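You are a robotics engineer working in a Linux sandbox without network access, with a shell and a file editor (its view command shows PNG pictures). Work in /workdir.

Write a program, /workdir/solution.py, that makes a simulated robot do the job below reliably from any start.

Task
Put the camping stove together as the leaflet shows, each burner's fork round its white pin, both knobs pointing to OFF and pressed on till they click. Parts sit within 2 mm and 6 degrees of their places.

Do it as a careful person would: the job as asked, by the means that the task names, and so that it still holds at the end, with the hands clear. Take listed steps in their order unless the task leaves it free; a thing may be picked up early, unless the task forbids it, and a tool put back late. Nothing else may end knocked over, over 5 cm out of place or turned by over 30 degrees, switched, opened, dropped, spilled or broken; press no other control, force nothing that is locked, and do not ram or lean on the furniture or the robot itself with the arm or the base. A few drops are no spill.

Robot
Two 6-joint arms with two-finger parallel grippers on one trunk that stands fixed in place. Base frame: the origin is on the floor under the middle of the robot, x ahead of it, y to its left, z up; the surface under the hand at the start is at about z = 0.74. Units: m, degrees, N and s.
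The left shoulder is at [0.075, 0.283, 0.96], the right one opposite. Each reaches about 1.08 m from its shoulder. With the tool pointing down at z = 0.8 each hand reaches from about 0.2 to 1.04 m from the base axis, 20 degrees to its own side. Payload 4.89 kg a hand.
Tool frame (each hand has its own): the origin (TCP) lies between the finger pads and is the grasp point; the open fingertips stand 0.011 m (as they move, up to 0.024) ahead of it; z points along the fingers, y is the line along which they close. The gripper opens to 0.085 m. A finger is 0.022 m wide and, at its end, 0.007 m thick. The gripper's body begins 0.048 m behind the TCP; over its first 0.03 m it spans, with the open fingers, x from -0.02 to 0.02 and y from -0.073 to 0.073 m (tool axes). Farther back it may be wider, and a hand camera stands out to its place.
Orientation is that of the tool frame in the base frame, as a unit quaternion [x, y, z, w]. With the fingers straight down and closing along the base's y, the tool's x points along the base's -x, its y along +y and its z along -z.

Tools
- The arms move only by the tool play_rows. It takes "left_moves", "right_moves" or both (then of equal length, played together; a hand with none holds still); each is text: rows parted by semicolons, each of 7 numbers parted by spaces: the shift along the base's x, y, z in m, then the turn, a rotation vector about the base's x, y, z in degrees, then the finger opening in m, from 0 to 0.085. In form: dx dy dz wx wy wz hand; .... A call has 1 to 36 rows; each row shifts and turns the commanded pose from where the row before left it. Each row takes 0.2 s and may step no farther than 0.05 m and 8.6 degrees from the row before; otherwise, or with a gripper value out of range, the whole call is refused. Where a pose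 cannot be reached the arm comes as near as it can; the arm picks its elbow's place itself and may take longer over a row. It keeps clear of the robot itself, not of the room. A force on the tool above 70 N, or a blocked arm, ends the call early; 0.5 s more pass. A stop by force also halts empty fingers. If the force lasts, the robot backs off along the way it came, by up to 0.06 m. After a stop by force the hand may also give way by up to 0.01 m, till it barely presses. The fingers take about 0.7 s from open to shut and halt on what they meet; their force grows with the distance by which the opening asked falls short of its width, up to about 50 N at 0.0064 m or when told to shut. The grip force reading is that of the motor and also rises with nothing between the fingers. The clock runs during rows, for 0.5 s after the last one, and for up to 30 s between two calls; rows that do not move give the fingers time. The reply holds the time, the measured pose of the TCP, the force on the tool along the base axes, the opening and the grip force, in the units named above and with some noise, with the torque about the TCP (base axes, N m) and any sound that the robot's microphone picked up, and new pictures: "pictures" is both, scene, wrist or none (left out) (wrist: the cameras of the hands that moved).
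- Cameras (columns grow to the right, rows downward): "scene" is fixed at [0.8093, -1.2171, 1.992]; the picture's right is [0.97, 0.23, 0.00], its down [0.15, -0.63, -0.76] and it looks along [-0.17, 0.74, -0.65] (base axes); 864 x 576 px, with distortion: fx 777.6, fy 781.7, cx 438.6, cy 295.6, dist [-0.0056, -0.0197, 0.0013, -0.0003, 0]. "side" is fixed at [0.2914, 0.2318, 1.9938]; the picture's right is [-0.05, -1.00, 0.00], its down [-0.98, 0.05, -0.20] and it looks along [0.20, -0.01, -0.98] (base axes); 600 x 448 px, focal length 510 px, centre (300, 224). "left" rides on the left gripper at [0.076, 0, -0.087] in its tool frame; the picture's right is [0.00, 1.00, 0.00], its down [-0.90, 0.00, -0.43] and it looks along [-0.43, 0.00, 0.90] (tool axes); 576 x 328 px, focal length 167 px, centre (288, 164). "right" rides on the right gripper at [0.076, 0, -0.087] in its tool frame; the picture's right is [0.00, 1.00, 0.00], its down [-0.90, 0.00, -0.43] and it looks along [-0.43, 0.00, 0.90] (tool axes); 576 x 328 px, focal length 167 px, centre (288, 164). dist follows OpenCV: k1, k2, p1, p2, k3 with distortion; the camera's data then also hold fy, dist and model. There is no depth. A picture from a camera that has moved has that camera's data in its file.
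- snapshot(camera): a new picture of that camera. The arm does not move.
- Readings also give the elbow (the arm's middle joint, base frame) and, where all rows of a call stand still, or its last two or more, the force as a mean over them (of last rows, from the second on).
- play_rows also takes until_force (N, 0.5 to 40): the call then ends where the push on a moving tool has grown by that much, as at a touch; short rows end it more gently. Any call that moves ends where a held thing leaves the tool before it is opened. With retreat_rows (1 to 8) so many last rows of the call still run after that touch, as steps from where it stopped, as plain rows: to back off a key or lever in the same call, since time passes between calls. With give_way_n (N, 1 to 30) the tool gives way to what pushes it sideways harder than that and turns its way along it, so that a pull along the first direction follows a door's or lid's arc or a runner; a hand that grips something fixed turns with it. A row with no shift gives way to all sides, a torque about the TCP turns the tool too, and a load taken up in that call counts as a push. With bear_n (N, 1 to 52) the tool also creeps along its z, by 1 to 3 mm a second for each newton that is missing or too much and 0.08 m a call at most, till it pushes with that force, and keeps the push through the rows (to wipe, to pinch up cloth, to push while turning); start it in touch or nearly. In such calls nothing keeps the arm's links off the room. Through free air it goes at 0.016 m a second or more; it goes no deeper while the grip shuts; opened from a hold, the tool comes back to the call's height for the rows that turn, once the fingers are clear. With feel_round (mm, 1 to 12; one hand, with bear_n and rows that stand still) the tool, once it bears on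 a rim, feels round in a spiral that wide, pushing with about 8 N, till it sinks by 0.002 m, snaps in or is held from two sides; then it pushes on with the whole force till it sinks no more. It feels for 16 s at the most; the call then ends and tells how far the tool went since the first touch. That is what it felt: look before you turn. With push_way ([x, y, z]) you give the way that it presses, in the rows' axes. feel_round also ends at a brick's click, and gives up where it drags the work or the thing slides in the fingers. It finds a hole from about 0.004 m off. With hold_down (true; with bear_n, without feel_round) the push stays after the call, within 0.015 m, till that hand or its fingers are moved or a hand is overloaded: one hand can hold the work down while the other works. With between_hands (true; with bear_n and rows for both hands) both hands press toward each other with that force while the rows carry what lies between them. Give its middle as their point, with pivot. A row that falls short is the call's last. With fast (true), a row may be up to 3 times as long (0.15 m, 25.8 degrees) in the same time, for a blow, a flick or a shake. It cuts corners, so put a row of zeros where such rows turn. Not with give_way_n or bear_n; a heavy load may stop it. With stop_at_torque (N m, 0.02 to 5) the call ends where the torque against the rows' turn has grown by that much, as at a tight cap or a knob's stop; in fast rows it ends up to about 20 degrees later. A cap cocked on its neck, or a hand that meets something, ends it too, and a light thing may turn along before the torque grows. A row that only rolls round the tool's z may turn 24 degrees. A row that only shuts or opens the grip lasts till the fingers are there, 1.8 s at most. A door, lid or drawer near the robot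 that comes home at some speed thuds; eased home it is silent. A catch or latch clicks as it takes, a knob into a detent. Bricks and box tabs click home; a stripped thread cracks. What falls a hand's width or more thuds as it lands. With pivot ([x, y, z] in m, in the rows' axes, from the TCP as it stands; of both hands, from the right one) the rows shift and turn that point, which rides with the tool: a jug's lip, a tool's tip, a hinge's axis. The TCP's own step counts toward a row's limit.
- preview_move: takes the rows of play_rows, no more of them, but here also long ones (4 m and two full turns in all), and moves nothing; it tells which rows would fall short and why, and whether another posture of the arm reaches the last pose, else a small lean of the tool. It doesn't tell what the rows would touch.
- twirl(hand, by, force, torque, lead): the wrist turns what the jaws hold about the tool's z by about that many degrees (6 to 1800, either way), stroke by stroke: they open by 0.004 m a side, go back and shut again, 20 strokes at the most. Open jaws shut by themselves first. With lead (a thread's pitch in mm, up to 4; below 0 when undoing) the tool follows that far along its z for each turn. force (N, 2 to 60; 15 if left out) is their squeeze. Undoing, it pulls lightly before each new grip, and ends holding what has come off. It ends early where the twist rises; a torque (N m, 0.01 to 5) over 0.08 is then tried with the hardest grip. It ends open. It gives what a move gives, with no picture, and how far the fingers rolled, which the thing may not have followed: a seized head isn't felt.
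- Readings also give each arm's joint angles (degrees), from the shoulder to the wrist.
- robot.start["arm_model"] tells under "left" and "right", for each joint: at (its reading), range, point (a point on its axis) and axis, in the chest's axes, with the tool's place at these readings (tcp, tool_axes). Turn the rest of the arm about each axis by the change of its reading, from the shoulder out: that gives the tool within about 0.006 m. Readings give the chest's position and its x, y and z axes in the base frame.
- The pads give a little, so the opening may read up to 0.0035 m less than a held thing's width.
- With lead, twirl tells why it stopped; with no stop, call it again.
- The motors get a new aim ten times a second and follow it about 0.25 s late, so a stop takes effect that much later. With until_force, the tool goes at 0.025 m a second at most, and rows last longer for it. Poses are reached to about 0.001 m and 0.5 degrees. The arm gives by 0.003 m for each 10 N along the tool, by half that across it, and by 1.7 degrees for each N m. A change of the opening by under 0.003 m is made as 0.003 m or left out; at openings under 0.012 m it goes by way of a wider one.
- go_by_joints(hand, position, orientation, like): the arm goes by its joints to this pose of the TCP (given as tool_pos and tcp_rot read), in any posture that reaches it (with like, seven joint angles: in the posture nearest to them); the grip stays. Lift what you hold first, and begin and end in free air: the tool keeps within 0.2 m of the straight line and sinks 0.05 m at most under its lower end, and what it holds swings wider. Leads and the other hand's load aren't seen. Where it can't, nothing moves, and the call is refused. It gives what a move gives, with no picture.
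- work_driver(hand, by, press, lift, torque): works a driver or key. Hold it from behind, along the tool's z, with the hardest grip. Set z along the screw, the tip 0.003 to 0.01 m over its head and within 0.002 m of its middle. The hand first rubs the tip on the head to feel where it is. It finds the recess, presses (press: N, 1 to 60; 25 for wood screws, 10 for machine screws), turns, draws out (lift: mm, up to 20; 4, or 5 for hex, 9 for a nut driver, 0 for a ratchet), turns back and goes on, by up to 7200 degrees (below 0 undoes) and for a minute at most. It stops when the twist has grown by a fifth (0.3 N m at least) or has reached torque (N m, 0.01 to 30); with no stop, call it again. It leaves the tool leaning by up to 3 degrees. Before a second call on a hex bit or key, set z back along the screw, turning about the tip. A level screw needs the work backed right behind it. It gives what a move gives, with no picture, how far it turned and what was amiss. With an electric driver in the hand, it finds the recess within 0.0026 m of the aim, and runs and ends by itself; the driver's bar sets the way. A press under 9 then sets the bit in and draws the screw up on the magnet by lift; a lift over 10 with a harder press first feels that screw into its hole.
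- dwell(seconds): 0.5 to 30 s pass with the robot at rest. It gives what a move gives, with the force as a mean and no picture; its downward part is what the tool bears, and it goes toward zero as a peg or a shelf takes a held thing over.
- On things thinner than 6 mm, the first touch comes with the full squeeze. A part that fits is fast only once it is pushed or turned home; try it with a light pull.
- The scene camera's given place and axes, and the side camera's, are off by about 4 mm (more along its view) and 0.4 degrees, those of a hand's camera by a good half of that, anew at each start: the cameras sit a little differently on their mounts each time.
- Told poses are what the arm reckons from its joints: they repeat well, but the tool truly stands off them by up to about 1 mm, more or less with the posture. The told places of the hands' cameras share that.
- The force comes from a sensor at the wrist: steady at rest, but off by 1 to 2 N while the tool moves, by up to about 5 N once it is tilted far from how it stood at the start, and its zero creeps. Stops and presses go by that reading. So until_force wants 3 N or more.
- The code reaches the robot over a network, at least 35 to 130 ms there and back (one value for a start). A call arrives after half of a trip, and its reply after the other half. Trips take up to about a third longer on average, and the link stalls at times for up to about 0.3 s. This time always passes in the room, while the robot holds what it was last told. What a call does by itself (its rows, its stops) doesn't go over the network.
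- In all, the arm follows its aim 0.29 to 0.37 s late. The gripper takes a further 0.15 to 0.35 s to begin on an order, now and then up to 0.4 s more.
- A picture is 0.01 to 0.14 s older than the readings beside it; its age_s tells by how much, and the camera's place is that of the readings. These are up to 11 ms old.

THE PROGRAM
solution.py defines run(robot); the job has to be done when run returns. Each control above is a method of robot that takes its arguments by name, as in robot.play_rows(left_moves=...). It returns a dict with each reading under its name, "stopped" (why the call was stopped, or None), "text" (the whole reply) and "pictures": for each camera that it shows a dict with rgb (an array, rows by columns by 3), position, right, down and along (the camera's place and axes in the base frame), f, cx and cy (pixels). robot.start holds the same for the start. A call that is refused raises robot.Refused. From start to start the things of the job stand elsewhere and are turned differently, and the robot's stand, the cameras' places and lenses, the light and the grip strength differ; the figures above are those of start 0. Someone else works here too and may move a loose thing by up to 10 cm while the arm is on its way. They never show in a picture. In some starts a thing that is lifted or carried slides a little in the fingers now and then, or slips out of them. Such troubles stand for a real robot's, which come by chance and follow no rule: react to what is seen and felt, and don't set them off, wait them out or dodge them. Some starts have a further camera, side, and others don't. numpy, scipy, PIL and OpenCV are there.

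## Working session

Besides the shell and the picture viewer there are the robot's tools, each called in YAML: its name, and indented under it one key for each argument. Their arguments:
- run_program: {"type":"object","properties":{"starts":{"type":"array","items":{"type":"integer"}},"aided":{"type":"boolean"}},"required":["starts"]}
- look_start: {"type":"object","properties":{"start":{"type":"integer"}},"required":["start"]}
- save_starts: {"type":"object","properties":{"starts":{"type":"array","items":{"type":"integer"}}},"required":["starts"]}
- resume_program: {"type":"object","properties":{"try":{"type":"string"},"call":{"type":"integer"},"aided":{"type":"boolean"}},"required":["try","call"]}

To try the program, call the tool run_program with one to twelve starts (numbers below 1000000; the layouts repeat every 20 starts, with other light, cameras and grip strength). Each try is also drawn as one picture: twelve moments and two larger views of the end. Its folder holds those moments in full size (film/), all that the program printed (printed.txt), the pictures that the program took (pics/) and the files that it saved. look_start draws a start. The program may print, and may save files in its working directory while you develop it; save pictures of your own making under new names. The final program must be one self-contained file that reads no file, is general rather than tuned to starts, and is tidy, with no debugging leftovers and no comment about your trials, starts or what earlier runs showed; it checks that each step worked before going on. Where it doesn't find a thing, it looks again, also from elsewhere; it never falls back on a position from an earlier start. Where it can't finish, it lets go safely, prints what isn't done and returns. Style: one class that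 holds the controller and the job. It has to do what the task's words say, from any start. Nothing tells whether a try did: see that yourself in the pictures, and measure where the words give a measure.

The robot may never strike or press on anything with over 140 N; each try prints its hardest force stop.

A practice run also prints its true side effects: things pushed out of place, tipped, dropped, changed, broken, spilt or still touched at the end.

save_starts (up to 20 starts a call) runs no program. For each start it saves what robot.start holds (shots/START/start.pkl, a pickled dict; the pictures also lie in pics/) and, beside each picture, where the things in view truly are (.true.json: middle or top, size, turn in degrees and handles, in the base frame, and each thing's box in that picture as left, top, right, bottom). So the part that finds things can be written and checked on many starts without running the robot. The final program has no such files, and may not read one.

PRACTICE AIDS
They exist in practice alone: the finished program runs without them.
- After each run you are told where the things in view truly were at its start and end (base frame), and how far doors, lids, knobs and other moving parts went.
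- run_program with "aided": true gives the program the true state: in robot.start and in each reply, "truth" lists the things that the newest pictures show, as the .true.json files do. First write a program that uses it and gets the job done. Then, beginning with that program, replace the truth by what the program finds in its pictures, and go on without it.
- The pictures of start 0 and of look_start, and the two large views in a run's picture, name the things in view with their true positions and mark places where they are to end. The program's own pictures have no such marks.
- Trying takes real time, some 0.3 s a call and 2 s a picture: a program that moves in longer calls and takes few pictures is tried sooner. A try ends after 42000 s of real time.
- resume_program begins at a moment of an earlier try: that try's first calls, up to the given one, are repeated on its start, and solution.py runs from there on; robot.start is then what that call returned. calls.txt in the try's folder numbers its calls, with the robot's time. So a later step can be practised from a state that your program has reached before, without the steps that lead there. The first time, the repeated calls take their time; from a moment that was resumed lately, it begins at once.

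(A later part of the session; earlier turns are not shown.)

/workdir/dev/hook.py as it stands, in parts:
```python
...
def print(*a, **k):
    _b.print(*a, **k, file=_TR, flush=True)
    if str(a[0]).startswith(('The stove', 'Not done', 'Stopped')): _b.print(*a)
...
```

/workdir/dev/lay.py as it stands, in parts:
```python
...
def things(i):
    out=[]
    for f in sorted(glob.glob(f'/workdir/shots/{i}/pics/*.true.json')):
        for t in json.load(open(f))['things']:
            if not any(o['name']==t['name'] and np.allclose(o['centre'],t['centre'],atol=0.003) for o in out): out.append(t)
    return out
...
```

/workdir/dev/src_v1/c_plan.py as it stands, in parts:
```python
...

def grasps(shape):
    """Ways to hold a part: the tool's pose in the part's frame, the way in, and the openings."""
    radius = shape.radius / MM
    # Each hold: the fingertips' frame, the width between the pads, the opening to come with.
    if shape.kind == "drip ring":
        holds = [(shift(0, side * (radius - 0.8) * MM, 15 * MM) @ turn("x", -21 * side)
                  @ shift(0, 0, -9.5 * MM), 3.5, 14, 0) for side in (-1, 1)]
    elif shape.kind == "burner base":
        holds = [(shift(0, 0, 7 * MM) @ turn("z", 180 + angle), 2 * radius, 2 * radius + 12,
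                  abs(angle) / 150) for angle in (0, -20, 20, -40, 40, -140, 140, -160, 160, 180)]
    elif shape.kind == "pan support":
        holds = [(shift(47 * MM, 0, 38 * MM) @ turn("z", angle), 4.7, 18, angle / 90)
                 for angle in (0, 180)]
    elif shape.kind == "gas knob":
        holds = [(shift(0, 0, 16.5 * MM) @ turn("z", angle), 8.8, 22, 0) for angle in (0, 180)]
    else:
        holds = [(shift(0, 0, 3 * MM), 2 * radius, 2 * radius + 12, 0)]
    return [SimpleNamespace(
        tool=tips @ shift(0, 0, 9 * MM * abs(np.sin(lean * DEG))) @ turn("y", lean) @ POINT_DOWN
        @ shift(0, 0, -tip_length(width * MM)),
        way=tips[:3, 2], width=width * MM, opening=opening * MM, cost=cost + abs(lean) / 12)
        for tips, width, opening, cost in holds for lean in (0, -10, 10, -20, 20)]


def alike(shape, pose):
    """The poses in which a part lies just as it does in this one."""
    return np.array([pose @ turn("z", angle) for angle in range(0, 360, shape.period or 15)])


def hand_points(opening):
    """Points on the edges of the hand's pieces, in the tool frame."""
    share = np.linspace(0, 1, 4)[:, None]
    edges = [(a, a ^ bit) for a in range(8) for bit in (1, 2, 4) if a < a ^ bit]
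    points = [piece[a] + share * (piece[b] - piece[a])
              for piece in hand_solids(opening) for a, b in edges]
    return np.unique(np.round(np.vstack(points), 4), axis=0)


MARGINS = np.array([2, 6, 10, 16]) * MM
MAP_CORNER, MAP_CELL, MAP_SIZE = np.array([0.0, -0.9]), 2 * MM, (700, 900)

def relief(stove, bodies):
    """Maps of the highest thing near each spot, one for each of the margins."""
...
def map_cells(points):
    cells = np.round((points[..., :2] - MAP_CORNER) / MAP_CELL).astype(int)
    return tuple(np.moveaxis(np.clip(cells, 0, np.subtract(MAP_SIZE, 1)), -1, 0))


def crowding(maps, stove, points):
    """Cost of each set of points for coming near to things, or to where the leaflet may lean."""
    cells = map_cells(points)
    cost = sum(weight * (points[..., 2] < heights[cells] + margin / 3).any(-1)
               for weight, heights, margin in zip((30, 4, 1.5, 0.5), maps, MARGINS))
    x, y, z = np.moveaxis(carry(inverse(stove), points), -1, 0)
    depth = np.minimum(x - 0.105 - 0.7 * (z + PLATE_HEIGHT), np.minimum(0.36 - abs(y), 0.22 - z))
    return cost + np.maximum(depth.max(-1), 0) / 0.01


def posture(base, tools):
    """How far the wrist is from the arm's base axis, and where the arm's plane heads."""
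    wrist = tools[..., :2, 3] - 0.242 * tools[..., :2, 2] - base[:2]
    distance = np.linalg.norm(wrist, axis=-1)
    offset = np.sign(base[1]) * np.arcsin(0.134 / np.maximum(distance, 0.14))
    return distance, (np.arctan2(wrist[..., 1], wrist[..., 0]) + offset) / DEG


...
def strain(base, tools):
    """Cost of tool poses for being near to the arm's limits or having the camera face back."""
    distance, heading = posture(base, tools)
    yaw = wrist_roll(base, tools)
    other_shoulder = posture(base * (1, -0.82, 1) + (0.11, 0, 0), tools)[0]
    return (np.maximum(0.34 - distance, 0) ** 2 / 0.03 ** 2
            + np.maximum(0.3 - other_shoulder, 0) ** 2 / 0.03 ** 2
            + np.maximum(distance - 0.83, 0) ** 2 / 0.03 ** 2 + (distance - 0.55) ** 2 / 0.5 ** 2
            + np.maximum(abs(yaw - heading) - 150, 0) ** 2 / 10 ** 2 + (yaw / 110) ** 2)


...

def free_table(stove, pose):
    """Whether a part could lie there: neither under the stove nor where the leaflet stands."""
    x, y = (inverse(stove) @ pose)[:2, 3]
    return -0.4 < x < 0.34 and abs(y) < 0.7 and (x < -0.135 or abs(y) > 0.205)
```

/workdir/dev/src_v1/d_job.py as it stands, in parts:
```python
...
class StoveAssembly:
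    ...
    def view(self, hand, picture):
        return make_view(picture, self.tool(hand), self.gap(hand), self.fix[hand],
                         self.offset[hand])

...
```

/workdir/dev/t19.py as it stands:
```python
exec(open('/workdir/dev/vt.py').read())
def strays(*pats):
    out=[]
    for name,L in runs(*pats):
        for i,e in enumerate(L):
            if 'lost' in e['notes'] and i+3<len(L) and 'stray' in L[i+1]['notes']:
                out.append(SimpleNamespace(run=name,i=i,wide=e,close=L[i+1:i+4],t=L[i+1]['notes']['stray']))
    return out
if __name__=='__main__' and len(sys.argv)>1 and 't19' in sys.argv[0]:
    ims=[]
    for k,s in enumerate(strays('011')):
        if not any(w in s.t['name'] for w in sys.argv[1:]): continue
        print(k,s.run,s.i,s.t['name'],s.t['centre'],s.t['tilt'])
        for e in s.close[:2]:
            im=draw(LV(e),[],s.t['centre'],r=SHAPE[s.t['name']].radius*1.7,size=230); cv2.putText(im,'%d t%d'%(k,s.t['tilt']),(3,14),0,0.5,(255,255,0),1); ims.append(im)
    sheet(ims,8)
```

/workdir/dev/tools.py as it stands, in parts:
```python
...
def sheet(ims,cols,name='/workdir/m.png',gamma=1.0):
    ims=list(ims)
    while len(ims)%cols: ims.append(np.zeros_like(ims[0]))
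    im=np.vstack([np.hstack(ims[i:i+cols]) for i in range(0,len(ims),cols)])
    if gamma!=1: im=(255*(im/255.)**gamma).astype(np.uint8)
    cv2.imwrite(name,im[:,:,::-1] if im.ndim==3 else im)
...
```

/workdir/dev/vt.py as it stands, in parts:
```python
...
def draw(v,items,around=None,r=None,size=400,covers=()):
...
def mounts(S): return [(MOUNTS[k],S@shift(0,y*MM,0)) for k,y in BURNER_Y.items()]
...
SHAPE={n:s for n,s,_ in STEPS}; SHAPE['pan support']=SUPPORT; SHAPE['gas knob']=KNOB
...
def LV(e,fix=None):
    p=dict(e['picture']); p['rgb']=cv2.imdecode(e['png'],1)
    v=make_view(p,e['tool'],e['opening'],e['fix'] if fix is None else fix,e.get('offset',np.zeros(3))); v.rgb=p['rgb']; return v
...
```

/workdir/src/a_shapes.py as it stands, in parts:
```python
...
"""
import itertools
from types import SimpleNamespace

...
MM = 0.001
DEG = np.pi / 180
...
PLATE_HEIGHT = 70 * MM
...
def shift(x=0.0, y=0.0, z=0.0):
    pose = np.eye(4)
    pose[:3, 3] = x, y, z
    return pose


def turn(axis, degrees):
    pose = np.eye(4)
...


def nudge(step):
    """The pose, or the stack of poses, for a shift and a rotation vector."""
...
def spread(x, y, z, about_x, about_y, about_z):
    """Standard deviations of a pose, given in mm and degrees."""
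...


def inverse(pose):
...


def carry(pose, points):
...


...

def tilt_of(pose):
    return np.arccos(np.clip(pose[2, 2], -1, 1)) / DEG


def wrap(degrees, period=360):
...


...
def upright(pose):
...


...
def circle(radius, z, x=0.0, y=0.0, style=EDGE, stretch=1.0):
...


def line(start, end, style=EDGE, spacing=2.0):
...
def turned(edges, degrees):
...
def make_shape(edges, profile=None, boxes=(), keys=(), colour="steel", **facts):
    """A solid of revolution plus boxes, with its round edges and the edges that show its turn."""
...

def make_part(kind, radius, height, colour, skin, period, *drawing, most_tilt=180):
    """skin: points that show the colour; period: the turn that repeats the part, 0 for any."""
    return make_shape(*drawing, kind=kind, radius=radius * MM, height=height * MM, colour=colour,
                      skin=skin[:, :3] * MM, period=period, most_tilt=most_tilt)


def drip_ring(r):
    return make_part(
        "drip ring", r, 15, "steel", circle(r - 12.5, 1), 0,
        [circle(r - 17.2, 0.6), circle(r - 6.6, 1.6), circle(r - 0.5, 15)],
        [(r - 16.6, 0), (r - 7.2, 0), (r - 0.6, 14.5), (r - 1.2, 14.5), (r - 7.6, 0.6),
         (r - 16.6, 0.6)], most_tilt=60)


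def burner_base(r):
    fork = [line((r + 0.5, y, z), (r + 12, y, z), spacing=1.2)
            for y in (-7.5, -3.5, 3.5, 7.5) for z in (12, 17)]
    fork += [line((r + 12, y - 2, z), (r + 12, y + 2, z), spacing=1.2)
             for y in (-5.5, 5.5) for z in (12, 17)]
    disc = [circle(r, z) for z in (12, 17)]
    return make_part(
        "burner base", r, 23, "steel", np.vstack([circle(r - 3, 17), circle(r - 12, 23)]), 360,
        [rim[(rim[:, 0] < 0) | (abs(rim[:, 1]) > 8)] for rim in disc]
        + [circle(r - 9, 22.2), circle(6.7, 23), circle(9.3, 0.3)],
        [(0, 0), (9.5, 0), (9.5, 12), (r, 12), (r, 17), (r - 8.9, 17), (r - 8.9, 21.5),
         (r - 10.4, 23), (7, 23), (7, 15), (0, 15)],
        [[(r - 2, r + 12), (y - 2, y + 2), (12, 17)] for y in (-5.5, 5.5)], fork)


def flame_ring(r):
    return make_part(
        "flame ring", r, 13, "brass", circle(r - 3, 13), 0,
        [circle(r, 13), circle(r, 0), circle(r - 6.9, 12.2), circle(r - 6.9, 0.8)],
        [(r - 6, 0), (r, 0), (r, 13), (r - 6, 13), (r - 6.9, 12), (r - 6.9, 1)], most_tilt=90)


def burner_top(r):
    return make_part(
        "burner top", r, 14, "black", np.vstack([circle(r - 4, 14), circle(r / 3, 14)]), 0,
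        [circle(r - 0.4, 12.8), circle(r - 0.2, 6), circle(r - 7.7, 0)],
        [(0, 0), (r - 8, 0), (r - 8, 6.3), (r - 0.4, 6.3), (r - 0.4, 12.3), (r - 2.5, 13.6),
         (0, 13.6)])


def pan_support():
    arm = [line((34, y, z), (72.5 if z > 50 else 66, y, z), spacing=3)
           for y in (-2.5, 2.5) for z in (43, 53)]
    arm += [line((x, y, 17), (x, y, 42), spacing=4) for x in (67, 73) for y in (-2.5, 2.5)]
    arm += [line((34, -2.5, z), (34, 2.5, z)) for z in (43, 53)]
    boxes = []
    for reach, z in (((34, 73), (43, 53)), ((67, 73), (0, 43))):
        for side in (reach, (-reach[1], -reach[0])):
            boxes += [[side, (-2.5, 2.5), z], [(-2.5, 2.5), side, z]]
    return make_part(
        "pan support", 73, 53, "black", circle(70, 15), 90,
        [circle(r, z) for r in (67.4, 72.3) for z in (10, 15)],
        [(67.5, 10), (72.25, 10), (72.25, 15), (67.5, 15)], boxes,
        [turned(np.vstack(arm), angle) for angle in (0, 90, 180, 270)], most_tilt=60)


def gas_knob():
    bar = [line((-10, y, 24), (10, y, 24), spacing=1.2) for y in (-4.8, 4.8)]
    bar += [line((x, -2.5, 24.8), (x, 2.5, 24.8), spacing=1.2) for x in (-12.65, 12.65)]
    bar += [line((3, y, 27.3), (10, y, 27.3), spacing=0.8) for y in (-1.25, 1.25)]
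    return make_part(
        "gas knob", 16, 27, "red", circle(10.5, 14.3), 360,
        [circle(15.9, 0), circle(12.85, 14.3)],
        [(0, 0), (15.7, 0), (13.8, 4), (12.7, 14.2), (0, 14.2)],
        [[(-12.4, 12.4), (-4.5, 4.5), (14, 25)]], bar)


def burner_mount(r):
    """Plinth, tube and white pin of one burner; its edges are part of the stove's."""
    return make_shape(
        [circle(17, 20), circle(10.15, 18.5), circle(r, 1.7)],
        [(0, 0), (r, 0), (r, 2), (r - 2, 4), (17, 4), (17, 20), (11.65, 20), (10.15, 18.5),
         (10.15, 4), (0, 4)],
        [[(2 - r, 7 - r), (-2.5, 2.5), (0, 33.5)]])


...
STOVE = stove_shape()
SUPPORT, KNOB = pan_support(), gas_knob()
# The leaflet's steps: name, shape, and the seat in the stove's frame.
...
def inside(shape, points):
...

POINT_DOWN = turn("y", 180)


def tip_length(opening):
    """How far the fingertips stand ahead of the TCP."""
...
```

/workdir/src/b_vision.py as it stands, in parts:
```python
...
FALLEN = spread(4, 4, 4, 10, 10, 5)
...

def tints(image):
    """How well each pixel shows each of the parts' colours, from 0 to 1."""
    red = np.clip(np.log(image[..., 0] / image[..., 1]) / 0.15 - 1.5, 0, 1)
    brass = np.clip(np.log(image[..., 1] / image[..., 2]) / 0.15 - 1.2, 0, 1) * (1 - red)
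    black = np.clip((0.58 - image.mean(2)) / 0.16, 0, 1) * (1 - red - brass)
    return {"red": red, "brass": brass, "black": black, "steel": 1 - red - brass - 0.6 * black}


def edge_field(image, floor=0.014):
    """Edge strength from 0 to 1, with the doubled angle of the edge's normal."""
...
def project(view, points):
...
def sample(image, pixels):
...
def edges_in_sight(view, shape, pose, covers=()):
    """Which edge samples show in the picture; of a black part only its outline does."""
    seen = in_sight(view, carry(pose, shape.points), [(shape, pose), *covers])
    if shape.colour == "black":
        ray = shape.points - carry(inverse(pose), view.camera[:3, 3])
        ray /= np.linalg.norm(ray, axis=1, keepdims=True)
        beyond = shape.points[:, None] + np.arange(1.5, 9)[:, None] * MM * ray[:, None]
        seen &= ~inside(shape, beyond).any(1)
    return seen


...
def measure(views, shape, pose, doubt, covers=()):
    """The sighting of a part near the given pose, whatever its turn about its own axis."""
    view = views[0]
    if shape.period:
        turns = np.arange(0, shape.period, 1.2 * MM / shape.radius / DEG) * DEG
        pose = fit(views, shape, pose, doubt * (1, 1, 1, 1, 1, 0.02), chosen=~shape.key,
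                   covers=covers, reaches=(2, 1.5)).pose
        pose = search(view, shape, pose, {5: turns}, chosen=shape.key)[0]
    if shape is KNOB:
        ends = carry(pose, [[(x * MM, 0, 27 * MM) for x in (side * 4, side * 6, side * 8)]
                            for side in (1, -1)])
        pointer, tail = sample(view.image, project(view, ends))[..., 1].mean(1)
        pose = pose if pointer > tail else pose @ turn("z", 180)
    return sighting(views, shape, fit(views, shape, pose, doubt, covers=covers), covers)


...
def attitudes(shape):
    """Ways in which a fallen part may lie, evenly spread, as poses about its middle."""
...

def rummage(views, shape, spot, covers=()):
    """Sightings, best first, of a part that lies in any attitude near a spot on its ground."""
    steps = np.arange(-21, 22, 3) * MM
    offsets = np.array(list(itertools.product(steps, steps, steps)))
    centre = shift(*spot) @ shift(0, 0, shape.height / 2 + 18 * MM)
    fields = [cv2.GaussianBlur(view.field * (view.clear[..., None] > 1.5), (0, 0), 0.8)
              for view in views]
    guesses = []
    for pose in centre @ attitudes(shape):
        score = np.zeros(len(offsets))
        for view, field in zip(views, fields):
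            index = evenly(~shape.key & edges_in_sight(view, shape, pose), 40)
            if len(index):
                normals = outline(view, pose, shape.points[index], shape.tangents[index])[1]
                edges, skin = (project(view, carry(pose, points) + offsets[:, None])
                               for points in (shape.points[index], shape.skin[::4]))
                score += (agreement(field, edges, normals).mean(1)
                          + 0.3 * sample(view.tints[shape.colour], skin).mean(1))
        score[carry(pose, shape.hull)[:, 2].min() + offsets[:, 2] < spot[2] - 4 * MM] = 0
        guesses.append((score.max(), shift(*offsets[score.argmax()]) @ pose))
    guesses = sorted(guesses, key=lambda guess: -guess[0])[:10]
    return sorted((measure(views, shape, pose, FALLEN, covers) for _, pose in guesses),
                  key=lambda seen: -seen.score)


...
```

```bash
cd /workdir; cp -r src dev/src_v2; python3 - <<'E'
import re
p='src/a_shapes.py'; s=open(p).read()
s=s.replace('''def tilt_of(pose):
    return np.arccos(np.clip(pose[2, 2], -1, 1)) / DEG''','''def tilt_of(pose):
    return np.arccos(np.clip(pose[..., 2, 2], -1, 1)) / DEG''')
s=s.replace('''def make_part(kind, radius, height, colour, skin, period, *drawing, most_tilt=180):
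    """skin: points that show the colour; period: the turn that repeats the part, 0 for any."""
    return make_shape(*drawing, kind=kind, radius=radius * MM, height=height * MM, colour=colour,
                      skin=skin[:, :3] * MM, period=period, most_tilt=most_tilt)''','''def make_part(kind, radius, height, colour, skin, period, *drawing, waist, most_tilt=180):
    """A loose part.

    skin: points that show its colour; period: the turn that repeats it, 0 for any;
    waist: radius and height of the rim round its middle; most_tilt: how far it is looked for.
    """
    return make_shape(*drawing, kind=kind, radius=radius * MM, height=height * MM, colour=colour,
                      skin=skin[:, :3] * MM, period=period, waist=waist, most_tilt=most_tilt)''')
s=s.replace("(r - 16.6, 0.6)], most_tilt=60)","(r - 16.6, 0.6)], waist=(r - 4, 7.5), most_tilt=60)")
s=s.replace("for y in (-5.5, 5.5)], fork)","for y in (-5.5, 5.5)], fork, waist=(r, 14.5))")
s=s.replace("(r - 6.9, 12), (r - 6.9, 1)], most_tilt=90)","(r - 6.9, 12), (r - 6.9, 1)],\n        waist=(r, 6.5), most_tilt=90)")
s=s.replace("         (0, 13.6)])","         (0, 13.6)], waist=(r, 9.5))")
s=s.replace("for angle in (0, 90, 180, 270)], most_tilt=60)","for angle in (0, 90, 180, 270)],\n        waist=(72.25, 12.5), most_tilt=60)")
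s=s.replace("(14, 25)]], bar)","(14, 25)]], bar, waist=(14.5, 8))")
open(p,'w').write(s)

p='src/c_plan.py'; s=open(p).read()
a=s.index('def grasps(shape):'); b=s.index('def alike(')
s=s[:a]+'''def grasps(shape):
    """Ways to hold a part from above.

    tool is the tool's pose in the part's frame, rest the part's pose when it is let go.
    """
    radius = shape.radius / MM
    # Each hold: the fingertips' frame, the width between the pads, the opening to come with.
    if shape.kind == "drip ring":
        holds = [(shift(0, side * (radius - 0.8) * MM, 15 * MM) @ turn("x", -21 * side)
                  @ shift(0, 0, -9.5 * MM), 3.5, 14, 0) for side in (-1, 1)]
    elif shape.kind == "burner base":
        holds = [(shift(0, 0, 7 * MM) @ turn("z", 180 + angle), 2 * radius, 2 * radius + 12,
                  abs(angle) / 150) for angle in (0, -20, 20, -40, 40, -140, 140, -160, 160, 180)]
    elif shape.kind == "pan support":
        holds = [(shift(47 * MM, 0, 38 * MM) @ turn("z", angle), 4.7, 18, angle / 90)
                 for angle in (0, 180)]
    elif shape.kind == "gas knob":
        holds = [(shift(0, 0, 16.5 * MM) @ turn("z", angle), 8.8, 22, 0) for angle in (0, 180)]
    else:
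        holds = [(shift(0, 0, 3 * MM), 2 * radius, 2 * radius + 12, 0)]
    return [SimpleNamespace(
        tool=tips @ shift(0, 0, 9 * MM * abs(np.sin(lean * DEG))) @ turn("y", lean) @ POINT_DOWN
        @ shift(0, 0, -tip_length(width * MM)),
        rest=np.eye(4), width=width * MM, opening=opening * MM, cost=cost + abs(lean) / 12)
        for tips, width, opening, cost in holds for lean in (0, -10, 10, -20, 20)]


def waist_grasps(shape):
    """Ways to hold a small part across its waist from any side, so as to stand it up.

    Where the hand cannot lean far enough, the part is let go at a tilt from which it tips upright.
    """
    if shape.radius > 0.035:
        return []
    radius, z = shape.waist
    holds = [(turn("z", angle), 2 * radius) for angle in range(0, shape.period or 1, 15)
             if shape is KNOB or abs(wrap(angle, 180)) <= 45]
    if shape.kind == "burner base":
        holds += [(shift(6 * MM) @ turn("z", angle), 2 * radius + 12) for angle in (90, -90)]
    found = []
    for (frame, width), lean, (aside, depth) in itertools.product(
            holds, range(-120, 121, 15), ((0, 7), (0, 3), (-5, 4), (5, 4), (-9, 3), (9, 3))):
        frame = shift(0, 0, z * MM) @ frame
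        tool = frame @ turn("y", lean) @ POINT_DOWN @ shift(
            aside * MM, 0, depth * MM - tip_length(width * MM))
        tilt = 0.76 * max(abs(lean) - 30, 0)
        rest = frame @ turn("y", -np.sign(lean) * tilt) @ inverse(frame)
        lowest = carry(rest, np.vstack([shape.hull, carry(tool, hand_points(width * MM))
                                        - (0, 0, 2 * MM)]))[:, 2].min()
        found.append(SimpleNamespace(
            tool=tool, rest=shift(0, 0, -lowest) @ rest, width=width * MM,
            opening=min(width + 16, 85) * MM,
            cost=2 + (tilt / 30) ** 2 + (aside / 5) ** 2 + (7 - depth) / 4))
    return found


def way_out(tool):
    """The steepest direction in which open fingers can leave what lies between them."""
    way = np.array([0, 0, 1]) - tool[2, 1] * tool[:3, 1]
    return way / np.linalg.norm(way)


'''+s[b:]
s=s.replace('''def hand_points(opening):''','''@functools.cache
def hand_points(opening):''')
s=s.replace('''MARGINS = np.array''','''def arm_points(base, tools, points):
    """The points as each tool pose carries them, and with them the underside of the wrist."""
    heading = posture(base, tools)[1] * DEG
    across = np.stack([-np.sin(heading), np.cos(heading), 0 * heading], -1)
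    link = np.cross(tools[..., :3, 2], across)
    outer = tools[..., :3, 3] - WRIST_LENGTH * tools[..., :3, 2]
    middle = outer - 0.1 * link / np.linalg.norm(link, axis=-1, keepdims=True)
    inner = middle + 0.127 * np.sign(base[1]) * across
    underside = np.vstack([circle(42, -42)[::6, :3], (0, 0, -60)]) * MM
    return np.concatenate([carry(tools, points)] + [
        joint[..., None, :] + underside for joint in (outer, middle, inner)], -2)


MARGINS = np.array''')
s=s.replace('''    x, y, z = np.moveaxis(carry(inverse(stove), points), -1, 0)
''','''    x, y, z = np.moveaxis(carry(inverse(stove), points), -1, 0)
    cost += 30 * (z.min(-1) < 1 * MM - PLATE_HEIGHT)
''')
s=s.replace("0.242 *","WRIST_LENGTH *")
s=s.replace('''            + np.maximum(abs(yaw - heading) - 150, 0) ** 2 / 10 ** 2 + (yaw / 110) ** 2)''','''            + np.maximum(abs(yaw - heading) - 150, 0) ** 2 / 10 ** 2 + (yaw / 110) ** 2
            + np.maximum(tilt_of(tools @ POINT_DOWN) - 30, 0) ** 3 / 18 ** 3)''')
a=s.index('def free_table(')
s=s[:a]+'''def free_table(stove, pose):
    """Whether a part could lie there: neither under the stove nor where the leaflet stands."""
    x, y = (inverse(stove) @ pose)[:2, 3]
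    return -0.4 < x < 0.34 and abs(y) < 0.7 and (x < -0.135 or abs(y) > 0.205)


def ground(stove, points):
    """The height of what is under each point: the stove's plate or the table."""
    x, y, _ = np.moveaxis(carry(inverse(stove), points), -1, 0)
    return stove[2, 3] - PLATE_HEIGHT * ((abs(x + 0.021) > 0.104) | (abs(y) > 0.195))


def credence(seen, stove, bodies, heights):
    """How well a sighting agrees with lying on something and in nothing, from 0 to 1."""
    hull = carry(seen.pose, seen.shape.hull)
    floor = ground(stove, hull)
    gap = max((floor - hull[:, 2]).max(),
              (hull[:, 2] - np.maximum(heights[map_cells(hull)], floor)).min())
    radius, z = seen.shape.waist
    core = carry(seen.pose, circle(radius - 2.5, z)[:, :3] * MM)
    clash = np.any([inside(shape, carry(inverse(pose), core)) for shape, pose in bodies], 0).mean()
    return np.exp(-(max(gap - 2 * MM, 0) / (5 * MM)) ** 2) * (1 - clash) ** 2
'''
open(p,'w').write(s)

p='src/a_shapes.py'; s=open(p).read()
s=s.replace("import itertools\n","import functools\nimport itertools\n")
s=s.replace('POINT_DOWN = turn("y", 180)\n','POINT_DOWN = turn("y", 180)\nWRIST_LENGTH = 0.242\n')
open(p,'w').write(s)
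E
cat > dev/t21.py <<'E'
exec(open('/workdir/dev/t19.py').read())
ims=[]
S=strays(sys.argv[1]); words=sys.argv[2:]
rng=np.random.default_rng(0)
for k,s in list(enumerate(S)):
    if not any(w in s.t['name'] for w in words): continue
    sh=SHAPE[s.t['name']]; views=[LV(e) for e in s.close+[s.wide]]; st=s.close[0]['stove']
    c=np.array(s.t['centre']); spot=np.r_[c[:2]+rng.uniform(-.01,.01,2), ground(st,c)]
    covers=mounts(st)+[(SHAPE[n.replace('left ','').replace('right ','').replace('large pan','pan').replace('small pan','pan')],st@p) for n,p in s.close[0]['seated'].items()]
    t0=time.time(); R=rummage(views,sh,spot,covers); hs=relief(st,covers)[1]
    for r in R: r.raw=r.score; r.score*=credence(r,st,covers,hs)
    R.sort(key=lambda r:-r.score); r=R[0]
    H=carry(r.pose,sh.hull); mid=(H.max(0)+H.min(0))/2
    print(k,s.t['name'],'tilt',s.t['tilt'],'est %.0f'%tilt_of(r.pose),'err',np.round((mid-c)*1000,0),'score %.2f/%.2f'%(r.score,r.raw),' others',[(round(float(q.score),2),round(tilt_of(q.pose))) for q in R if abs(tilt_of(q.pose)-tilt_of(r.pose))>15][:2],'%.1fs'%(time.time()-t0),flush=True)
    im=draw(views[0],[(sh,r.pose)],c,r=sh.radius*1.7,size=230); cv2.putText(im,'%d t%d'%(k,s.t['tilt']),(3,14),0,0.5,(255,255,0),1); ims.append(im)
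sheet(ims,7,'/workdir/m%s.png'%('' if 'knob' in words else '2'))
E
(python3 dev/t21.py 011 knob top > /tmp/a.txt 2>&1 &  python3 dev/t21.py 011 base ring support > /tmp/b.txt 2>&1; wait); cat /tmp/a.txt /tmp/b.txt
```

```text
3 large burner top tilt 13 est 167 err [0. 1. 4.] score 0.91/0.91  others [(0.9, 17), (0.9, 15)] 8.1s
7 large burner top tilt 0 est 4 err [-1.  0.  0.] score 0.76/0.76  others [(0.76, 178), (0.75, 174)] 8.1s
8 small burner top tilt 33 est 31 err [-1. -1. -2.] score 0.64/0.64  others [(0.63, 138), (0.56, 15)] 7.1s
13 gas knob tilt 0 est 6 err [ 0. -1.  1.] score 0.58/0.58  others [(0.0, 163), (0.0, 161)] 7.0s
14 gas knob tilt 89 est 143 err [-4. -2.  1.] score 0.37/0.37  others [(0.34, 28), (0.22, 158)] 6.0s
15 small burner top tilt 0 est 177 err [-1. -0.  3.] score 0.81/0.81  others [(0.8, 1), (0.46, 12)] 6.8s
18 gas knob tilt 90 est 1 err [-0.  1. -6.] score 0.20/0.29  others [(0.19, 158), (0.17, 52)] 6.5s
19 gas knob tilt 0 est 7 err [-0.  1.  0.] score 0.55/0.56  others [(0.0, 162), (0.0, 162)] 6.9s
21 large burner top tilt 0 est 5 err [ 0. -1. -2.] score 0.83/0.83  others [(0.81, 178), (0.46, 177)] 9.1s
22 small burner top tilt 14 est 5 err [ 0. -1. -1.] score 0.74/0.74  others [(0.73, 166), (0.7, 170)] 6.7s
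30 large burner top tilt 0 est 173 err [-1. -1.  3.] score 0.82/0.82  others [(0.82, 6), (0.82, 9)] 9.0s
31 small burner top tilt 46 est 124 err [ 3.  0. -3.] score 0.49/0.49  others [(0.47, 35), (0.45, 52)] 7.7s
34 gas knob tilt 89 est 76 err [-2.  1.  6.] score 0.31/0.35  others [(0.31, 144), (0.3, 129)] 6.2s
35 gas knob tilt 89 est 151 err [-0. -4.  2.] score 0.33/0.33  others [(0.31, 127), (0.27, 11)] 5.5s
36 large burner top tilt 27 est 28 err [-2. -0.  1.] score 0.81/0.81  others [(0.81, 153), (0.81, 153)] 9.1s
37 small burner top tilt 0 est 2 err [-1. -0. -1.] score 0.78/0.78  others [(0.78, 177), (0.77, 173)] 7.8s
40 gas knob tilt 89 est 84 err [-0. -5. -1.] score 0.35/0.35  others [(0.29, 170), (0.27, 156)] 6.7s
41 gas knob tilt 0 est 1 err [-1. -1.  1.] score 0.61/0.66  others [(0.19, 171), (0.0, 162)] 6.1s
0 large burner base tilt 180 est 179 err [-1.  2. -1.] score 0.72/0.72  others [(0.2, 1), (0.19, 2)] 9.5s
1 large flame ring tilt 21 est 21 err [1. 1. 1.] score 0.91/0.91  others [] 3.8s
2 small flame ring tilt 11 est 6 err [ 1.  1. -2.] score 0.75/0.75  others [] 3.4s
4 small burner base tilt 180 est 177 err [-0. -2. -2.] score 0.53/0.53  others [(0.16, 147), (0.08, 161)] 8.0s
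5 large flame ring tilt 18 est 18 err [-1.  1.  1.] score 0.80/0.80  others [(0.24, 41)] 4.2s
6 small flame ring tilt 39 est 38 err [-2.  1. -1.] score 0.67/0.67  others [(0.44, 10), (0.44, 11)] 3.7s
9 pan support tilt 3 est 3 err [-2. -1. -1.] score 0.68/0.68  others [] 27.3s
10 pan support tilt 0 est 0 err [-2.  0. -0.] score 0.77/0.77  others [] 26.9s
11 pan support tilt 3 est 3 err [ 0. -1. -2.] score 0.61/0.61  others [] 27.2s
12 pan support tilt 0 est 0 err [-0. -1. -1.] score 0.72/0.72  others [] 27.4s
16 pan support tilt 3 est 2 err [-1.  1. -1.] score 0.66/0.66  others [] 28.6s
17 pan support tilt 180 est 5 err [ 1.  1. 28.] score 0.00/0.56  others [] 27.0s
20 small flame ring tilt 0 est 4 err [ 1. -0. -2.] score 0.66/0.71  others [] 3.3s
23 large burner base tilt 15 est 13 err [ 1. -1. -2.] score 0.74/0.74  others [] 9.7s
24 small burner base tilt 0 est 1 err [ 0.  0. -1.] score 0.60/0.60  others [(0.5, 179), (0.33, 157)] 8.7s
25 large flame ring tilt 41 est 42 err [ 1. -0. -1.] score 0.72/0.72  others [(0.33, 21), (0.32, 13)] 3.7s
26 small flame ring tilt 150 est 31 err [ 0.  1. -1.] score 0.71/0.71  others [(0.52, 14), (0.5, 6)] 3.1s
27 small burner base tilt 17 est 15 err [-0.  1. -2.] score 0.60/0.60  others [(0.52, 163), (0.52, 163)] 7.6s
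28 large flame ring tilt 19 est 16 err [-1. -1. -1.] score 0.91/0.91  others [] 3.8s
29 small flame ring tilt 22 est 22 err [-0. -1. -3.] score 0.85/0.85  others [(0.73, 2), (0.72, 3)] 3.7s
32 pan support tilt 0 est 0 err [-0. -0. -0.] score 0.71/0.71  others [(0.13, 17), (0.09, 17)] 28.0s
33 pan support tilt 40 est 39 err [-4.  4.  3.] score 0.43/0.43  others [] 27.9s
38 pan support tilt 14 est 14 err [-1. -4.  0.] score 0.67/0.67  others [] 28.5s
39 pan support tilt 0 est 0 err [-1. -0.  0.] score 0.77/0.77  others [] 28.9s
```

```bash
cd /workdir; grep -n "^def \|^class " src/c_plan.py; grep -c waist src/a_shapes.py; python3 - <<'E'
import sys; sys.argv=['t']
exec(open('/workdir/dev/t19.py').read())
ims=[]
for k,s in enumerate(strays('011')):
    if 'knob' in s.t['name'] and s.t['tilt']>50:
        for e in s.close[:3]:
            im=draw(LV(e),[],s.t['centre'],r=0.026,size=260); cv2.putText(im,'%d t%d'%(k,s.t['tilt']),(3,14),0,0.5,(255,255,0),1); ims.append(im)
        print(k,s.t)
sheet(ims,6)
E
```

```text
5:def grasps(shape):
32:def waist_grasps(shape):
61:def way_out(tool):
67:def alike(shape, pose):
73:def hand_points(opening):
82:def arm_points(base, tools, points):
99:def relief(stove, bodies):
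111:def map_cells(points):
116:def crowding(maps, stove, points):
127:def posture(base, tools):
135:def wrist_roll(base, tools):
141:def strain(base, tools):
153:def glide(base, start, goal, stride, swing):
174:def path(base, waypoints, stride=0.04, swing=8, pause=1):
182:def rows_of(poses, opening):
192:def raised(pose, z):
196:def within_reach(base, tool):
203:def free_table(stove, pose):
209:def ground(stove, points):
215:def credence(seen, stove, bodies, heights):
9
14 {'name': 'gas knob', 'centre': [0.538, 0.401, 0.754], 'size': [0.03, 0.03, 0.027], 'yaw': 108.0, 'tilt': 89, 'foot_top_z': [0.734, 0.774]}
18 {'name': 'gas knob', 'centre': [0.364, 0.031, 0.754], 'size': [0.03, 0.03, 0.027], 'yaw': -66.0, 'tilt': 90, 'foot_top_z': [0.734, 0.773]}
34 {'name': 'gas knob', 'centre': [0.436, 0.261, 0.824], 'size': [0.03, 0.03, 0.027], 'yaw': -88.0, 'tilt': 89, 'foot_top_z': [0.804, 0.844]}
35 {'name': 'gas knob', 'centre': [0.283, 0.161, 0.754], 'size': [0.03, 0.03, 0.027], 'yaw': -40.0, 'tilt': 89, 'foot_top_z': [0.734, 0.774]}
40 {'name': 'gas knob', 'centre': [0.418, 0.39, 0.754], 'size': [0.03, 0.03, 0.027], 'yaw': -111.0, 'tilt': 89, 'foot_top_z': [0.734, 0.774]}
```

View /workdir/m.png

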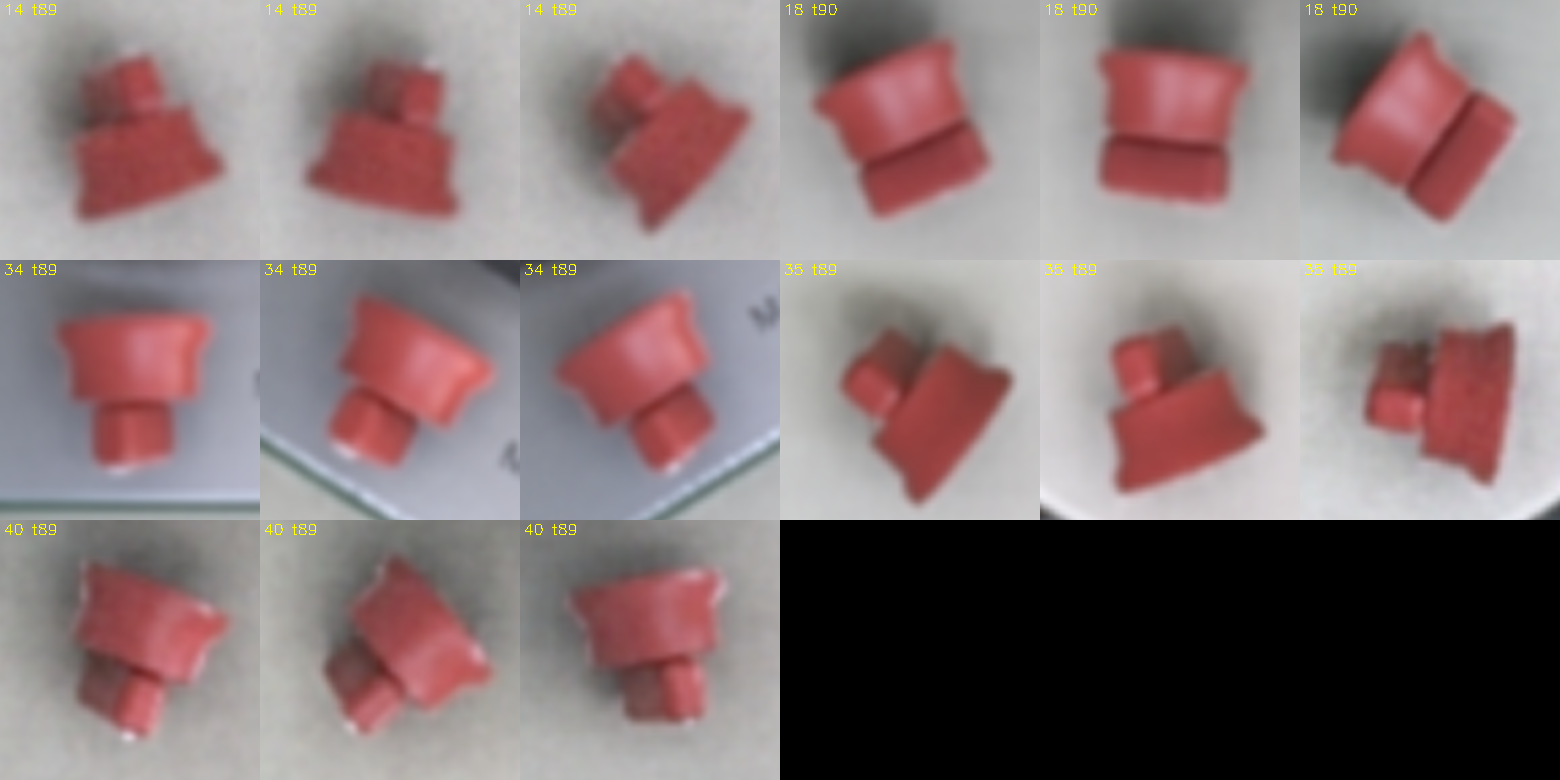

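```bash
cd /workdir; python3 - <<'E'
p='src/a_shapes.py'; s=open(p).read()
s=s.replace('''def burner_mount(r):''','''def knob_outline():
    """The knob with all the lines that can bound it in a picture, however it lies."""
    flank = np.vstack([line((15.9, 0, 0), (14, 0, 4)), line((14, 0, 4), (12.9, 0, 14))])
    corners = [(-12.4, -4.4), (-12.4, 4.4), (12.4, 4.4), (12.4, -4.4)]
    bar = [line((*a, 26.5), end) for a, b in zip(corners, corners[1:] + corners[:1])
           for end in ((*b, 26.5), (*a, 15))]
    return make_part(
        "gas knob", 16, 27, "red", circle(9, 8), 180,
        [circle(15.9, 0), circle(12.85, 14.3), *(turned(flank, a) for a in range(0, 360, 20))],
        [(0, 0), (15.7, 0), (13.8, 4), (12.7, 14.2), (0, 14.2)],
        [[(-12.2, 12.2), (-4.2, 4.2), (14, 26.3)]], bar, waist=(14.5, 8))


def burner_mount(r):''')
s=s.replace("SUPPORT, KNOB = pan_support(), gas_knob()","SUPPORT, KNOB, KNOB_OUTLINE = pan_support(), gas_knob(), knob_outline()")
open(p,'w').write(s)
p='src/b_vision.py'; s=open(p).read()
s=s.replace('''    if shape.colour == "black":
        ray''','''    if shape.colour == "black" or shape is KNOB_OUTLINE:
        ray''')
s=s.replace('''def tints(image):''','''def red_only(view):
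    """The view with nothing in it but the outlines of red things."""
    image = 0.6 * np.log(view.image[..., :1] / view.image[..., 1:2]).clip(0, 0.8).repeat(3, 2)
    return SimpleNamespace(**{**vars(view), "image": image, "field": edge_field(image, 0.03)})


def tints(image):''')
s=s.replace('''    steps = np.arange(-21, 22, 3) * MM
    offsets = np.array(list(itertools.product(steps, steps, steps)))''','''    if shape is KNOB:
        return [SimpleNamespace(shape=KNOB, pose=seen.pose, score=seen.score)
                for seen in rummage(list(map(red_only, views)), KNOB_OUTLINE, spot, covers)]
    steps = np.arange(-21, 22, 3) * MM
    offsets = np.array(list(itertools.product(steps, steps, steps)))''')
open(p,'w').write(s)
E
python3 dev/t21.py 011 knob
```

```text
13 gas knob tilt 0 est 128 err [ 3.  1. -4.] score 0.16/0.27  others [(0.05, 39), (0.01, 29)] 6.6s
14 gas knob tilt 89 est 105 err [ 1. -4. -3.] score 0.14/0.19  others [(0.14, 136), (0.03, 122)] 6.1s
18 gas knob tilt 90 est 117 err [-0.  2. -3.] score 0.30/0.40  others [(0.21, 50), (0.18, 61)] 6.0s
19 gas knob tilt 0 est 127 err [-3.  3. -7.] score 0.13/0.31  others [(0.06, 23), (0.03, 19)] 6.0s
34 gas knob tilt 89 est 132 err [ 5. -3.  4.] score 0.23/0.24  others [(0.22, 102), (0.19, 48)] 5.9s
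35 gas knob tilt 89 est 86 err [-3. -0. -1.] score 0.20/0.20  others [(0.17, 109), (0.13, 129)] 5.0s
40 gas knob tilt 89 est 120 err [ 4. -1.  0.] score 0.28/0.28  others [(0.17, 86), (0.14, 96)] 5.9s
41 gas knob tilt 0 est 29 err [-1.  0. -6.] score 0.17/0.30  others [(0.0, 146), (0.0, 141)] 5.8s
```

View /workdir/m.png

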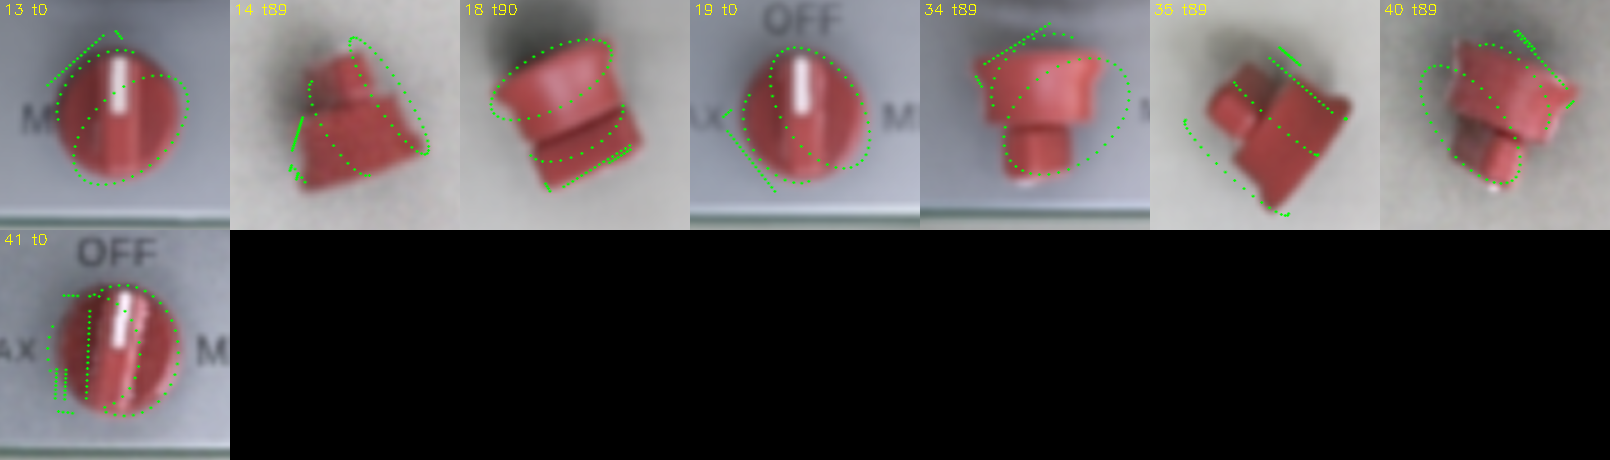

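```bash
cd /workdir; cp dev/src_v2/b_vision.py src/b_vision.py; python3 - <<'E'
p='src/a_shapes.py'; s=open(p).read()
a=s.index('def knob_outline():'); b=s.index('def burner_mount(r):')
s=s[:a]+s[b:]
s=s.replace("SUPPORT, KNOB, KNOB_OUTLINE = pan_support(), gas_knob(), knob_outline()",'''SUPPORT, KNOB = pan_support(), gas_knob()
KNOB_SOLIDS = [np.vstack([circle(*lower), circle(*upper)])[:, :3] * MM
               for lower, upper in (((15.9, 0), (14, 4)), ((14, 4), (12.9, 14.3)))]
KNOB_SOLIDS.append(np.array(list(itertools.product((-12.4, 12.4), (-4.5, 4.5), (14, 26.5)))) * MM)''')
open(p,'w').write(s)
p='src/b_vision.py'; s=open(p).read()
s=s.replace('''def rummage(views, shape, spot, covers=()):
    """Sightings, best first, of a part that lies in any attitude near a spot on its ground."""
    steps = np.arange(-21, 22, 3) * MM
    offsets = np.array(list(itertools.product(steps, steps, steps)))
    centre = shift(*spot) @ shift(0, 0, shape.height / 2 + 18 * MM)
''','''def knob_sightings(views, places):
    """Knobs in any attitude among the places, scored by how well they cover the red there."""
    redness = np.prod([sample(view.tints["red"], project(view, places)) for view in views], 0)
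    centre = np.average(places, 0, redness + 1e-9)
    grid = np.dstack(np.meshgrid(*[np.arange(-40, 40)] * 2))
    frames = [(project(view, centre),
               0.8 * MM * view.focal / np.linalg.norm(view.camera[:3, 3] - centre))
              for view in views]
    reds = np.array([sample(view.tints["red"], middle + cell * grid)
                     for view, (middle, cell) in zip(views, frames)])

    def sighted(pose):
        drawn = np.zeros_like(reds)
        for (view, (middle, cell), image), solid in itertools.product(
                zip(views, frames, drawn), KNOB_SOLIDS):
            cells = (project(view, carry(pose, solid)) - middle) / cell + 40
            cv2.fillConvexPoly(image, cv2.convexHull(np.round(16 * cells).astype(np.int32)), 1,
                               shift=4)
        overlap = np.minimum(drawn, reds).sum() / np.maximum(drawn, reds).sum()
        return SimpleNamespace(shape=KNOB, pose=pose, score=overlap ** 4)

    found = [sighted(shift(*centre) @ pose @ turn("z", 50 * index))
             for index, pose in enumerate(attitudes(KNOB) * 2)]
    found = sorted(found, key=lambda seen: -seen.score)[:12]
    random = np.random.default_rng(0)
    for size in np.geomspace(1, 0.08, 160):
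        steps = nudge(size * random.normal(size=(12, 6)) * spread(2, 2, 2, 8, 8, 30))
        found = [max(seen, sighted(seen.pose @ shift(0, 0, 0.01) @ step @ shift(0, 0, -0.01)),
                     key=lambda seen: seen.score) for seen, step in zip(found, steps)]
    return found


def rummage(views, shape, spot, covers=()):
    """Sightings of a part that lies in any attitude near a spot on its ground."""
    steps = np.arange(-21, 22, 3) * MM
    offsets = np.array(list(itertools.product(steps, steps, steps)))
    centre = shift(*spot) @ shift(0, 0, shape.height / 2 + 18 * MM)
    if shape is KNOB:
        return knob_sightings(views, spot + (0, 0, 0.02) + offsets)
''')
s=s.replace('''    return sorted((measure(views, shape, pose, FALLEN, covers) for _, pose in guesses),
                  key=lambda seen: -seen.score)''','''    return [measure(views, shape, pose, FALLEN, covers) for _, pose in guesses]''')
open(p,'w').write(s)
p='src/c_plan.py'; s=open(p).read()
s=s.replace('''    return np.exp(-(max(gap - 2 * MM, 0) / (5 * MM)) ** 2) * (1 - clash) ** 2''','''    return (np.exp(-(max(gap - 2 * MM, 0) / (5 * MM)) ** 2) * (1 - clash) ** 2
            * (1 - tilt_of(seen.pose) / 1500))''')
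open(p,'w').write(s)
E
(python3 dev/t21.py 011 knob > /tmp/a.txt 2>&1 &  python3 dev/t21.py 011 top > /tmp/b.txt 2>&1; wait); cat /tmp/a.txt /tmp/b.txt
```

```text
13 gas knob tilt 0 est 5 err [-0. -1. -2.] score 0.54/0.54  others [(0.3, 93), (0.29, 92)] 1.0s
14 gas knob tilt 89 est 94 err [-2. -5. -1.] score 0.49/0.52  others [(0.36, 12), (0.35, 8)] 1.0s
18 gas knob tilt 90 est 87 err [2. 2. 2.] score 0.65/0.69  others [(0.5, 25), (0.45, 11)] 0.9s
19 gas knob tilt 0 est 1 err [-1. -0. -4.] score 0.53/0.53  others [(0.3, 94), (0.3, 92)] 1.0s
34 gas knob tilt 89 est 85 err [-0. -1.  1.] score 0.62/0.66  others [(0.34, 9), (0.34, 9)] 1.0s
35 gas knob tilt 89 est 99 err [-3. -5.  0.] score 0.10/0.10  others [(0.06, 152), (0.05, 161)] 0.9s
40 gas knob tilt 89 est 85 err [ 1. -5.  1.] score 0.45/0.48  others [(0.3, 11), (0.3, 12)] 0.9s
41 gas knob tilt 0 est 1 err [-2. -1. -4.] score 0.61/0.61  others [(0.32, 96), (0.29, 97)] 1.0s
3 large burner top tilt 13 est 17 err [-0.  1.  2.] score 0.89/0.90  others [(0.81, 167), (0.8, 168)] 10.3s
7 large burner top tilt 0 est 4 err [-1.  0.  0.] score 0.76/0.76  others [(0.67, 178), (0.66, 174)] 10.8s
8 small burner top tilt 33 est 31 err [-1. -1. -2.] score 0.62/0.64  others [(0.58, 138), (0.55, 15)] 8.0s
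15 small burner top tilt 0 est 1 err [-1. -0. -2.] score 0.80/0.80  others [(0.71, 179), (0.71, 176)] 7.8s
21 large burner top tilt 0 est 1 err [ 0. -1. -1.] score 0.82/0.82  others [(0.43, 177), (0.25, 175)] 10.5s
22 small burner top tilt 14 est 4 err [ 0. -1. -1.] score 0.74/0.74  others [(0.63, 170), (0.53, 174)] 7.8s
30 large burner top tilt 0 est 14 err [-1. -1.  1.] score 0.80/0.80  others [(0.73, 173), (0.72, 169)] 10.7s
31 small burner top tilt 46 est 123 err [ 3.  0. -2.] score 0.46/0.50  others [(0.45, 35), (0.45, 36)] 8.1s
36 large burner top tilt 27 est 27 err [-2. -0.  1.] score 0.80/0.82  others [(0.74, 153), (0.73, 153)] 10.3s
37 small burner top tilt 0 est 10 err [-1. -0.  0.] score 0.78/0.78  others [(0.69, 176), (0.68, 173)] 8.1s
```

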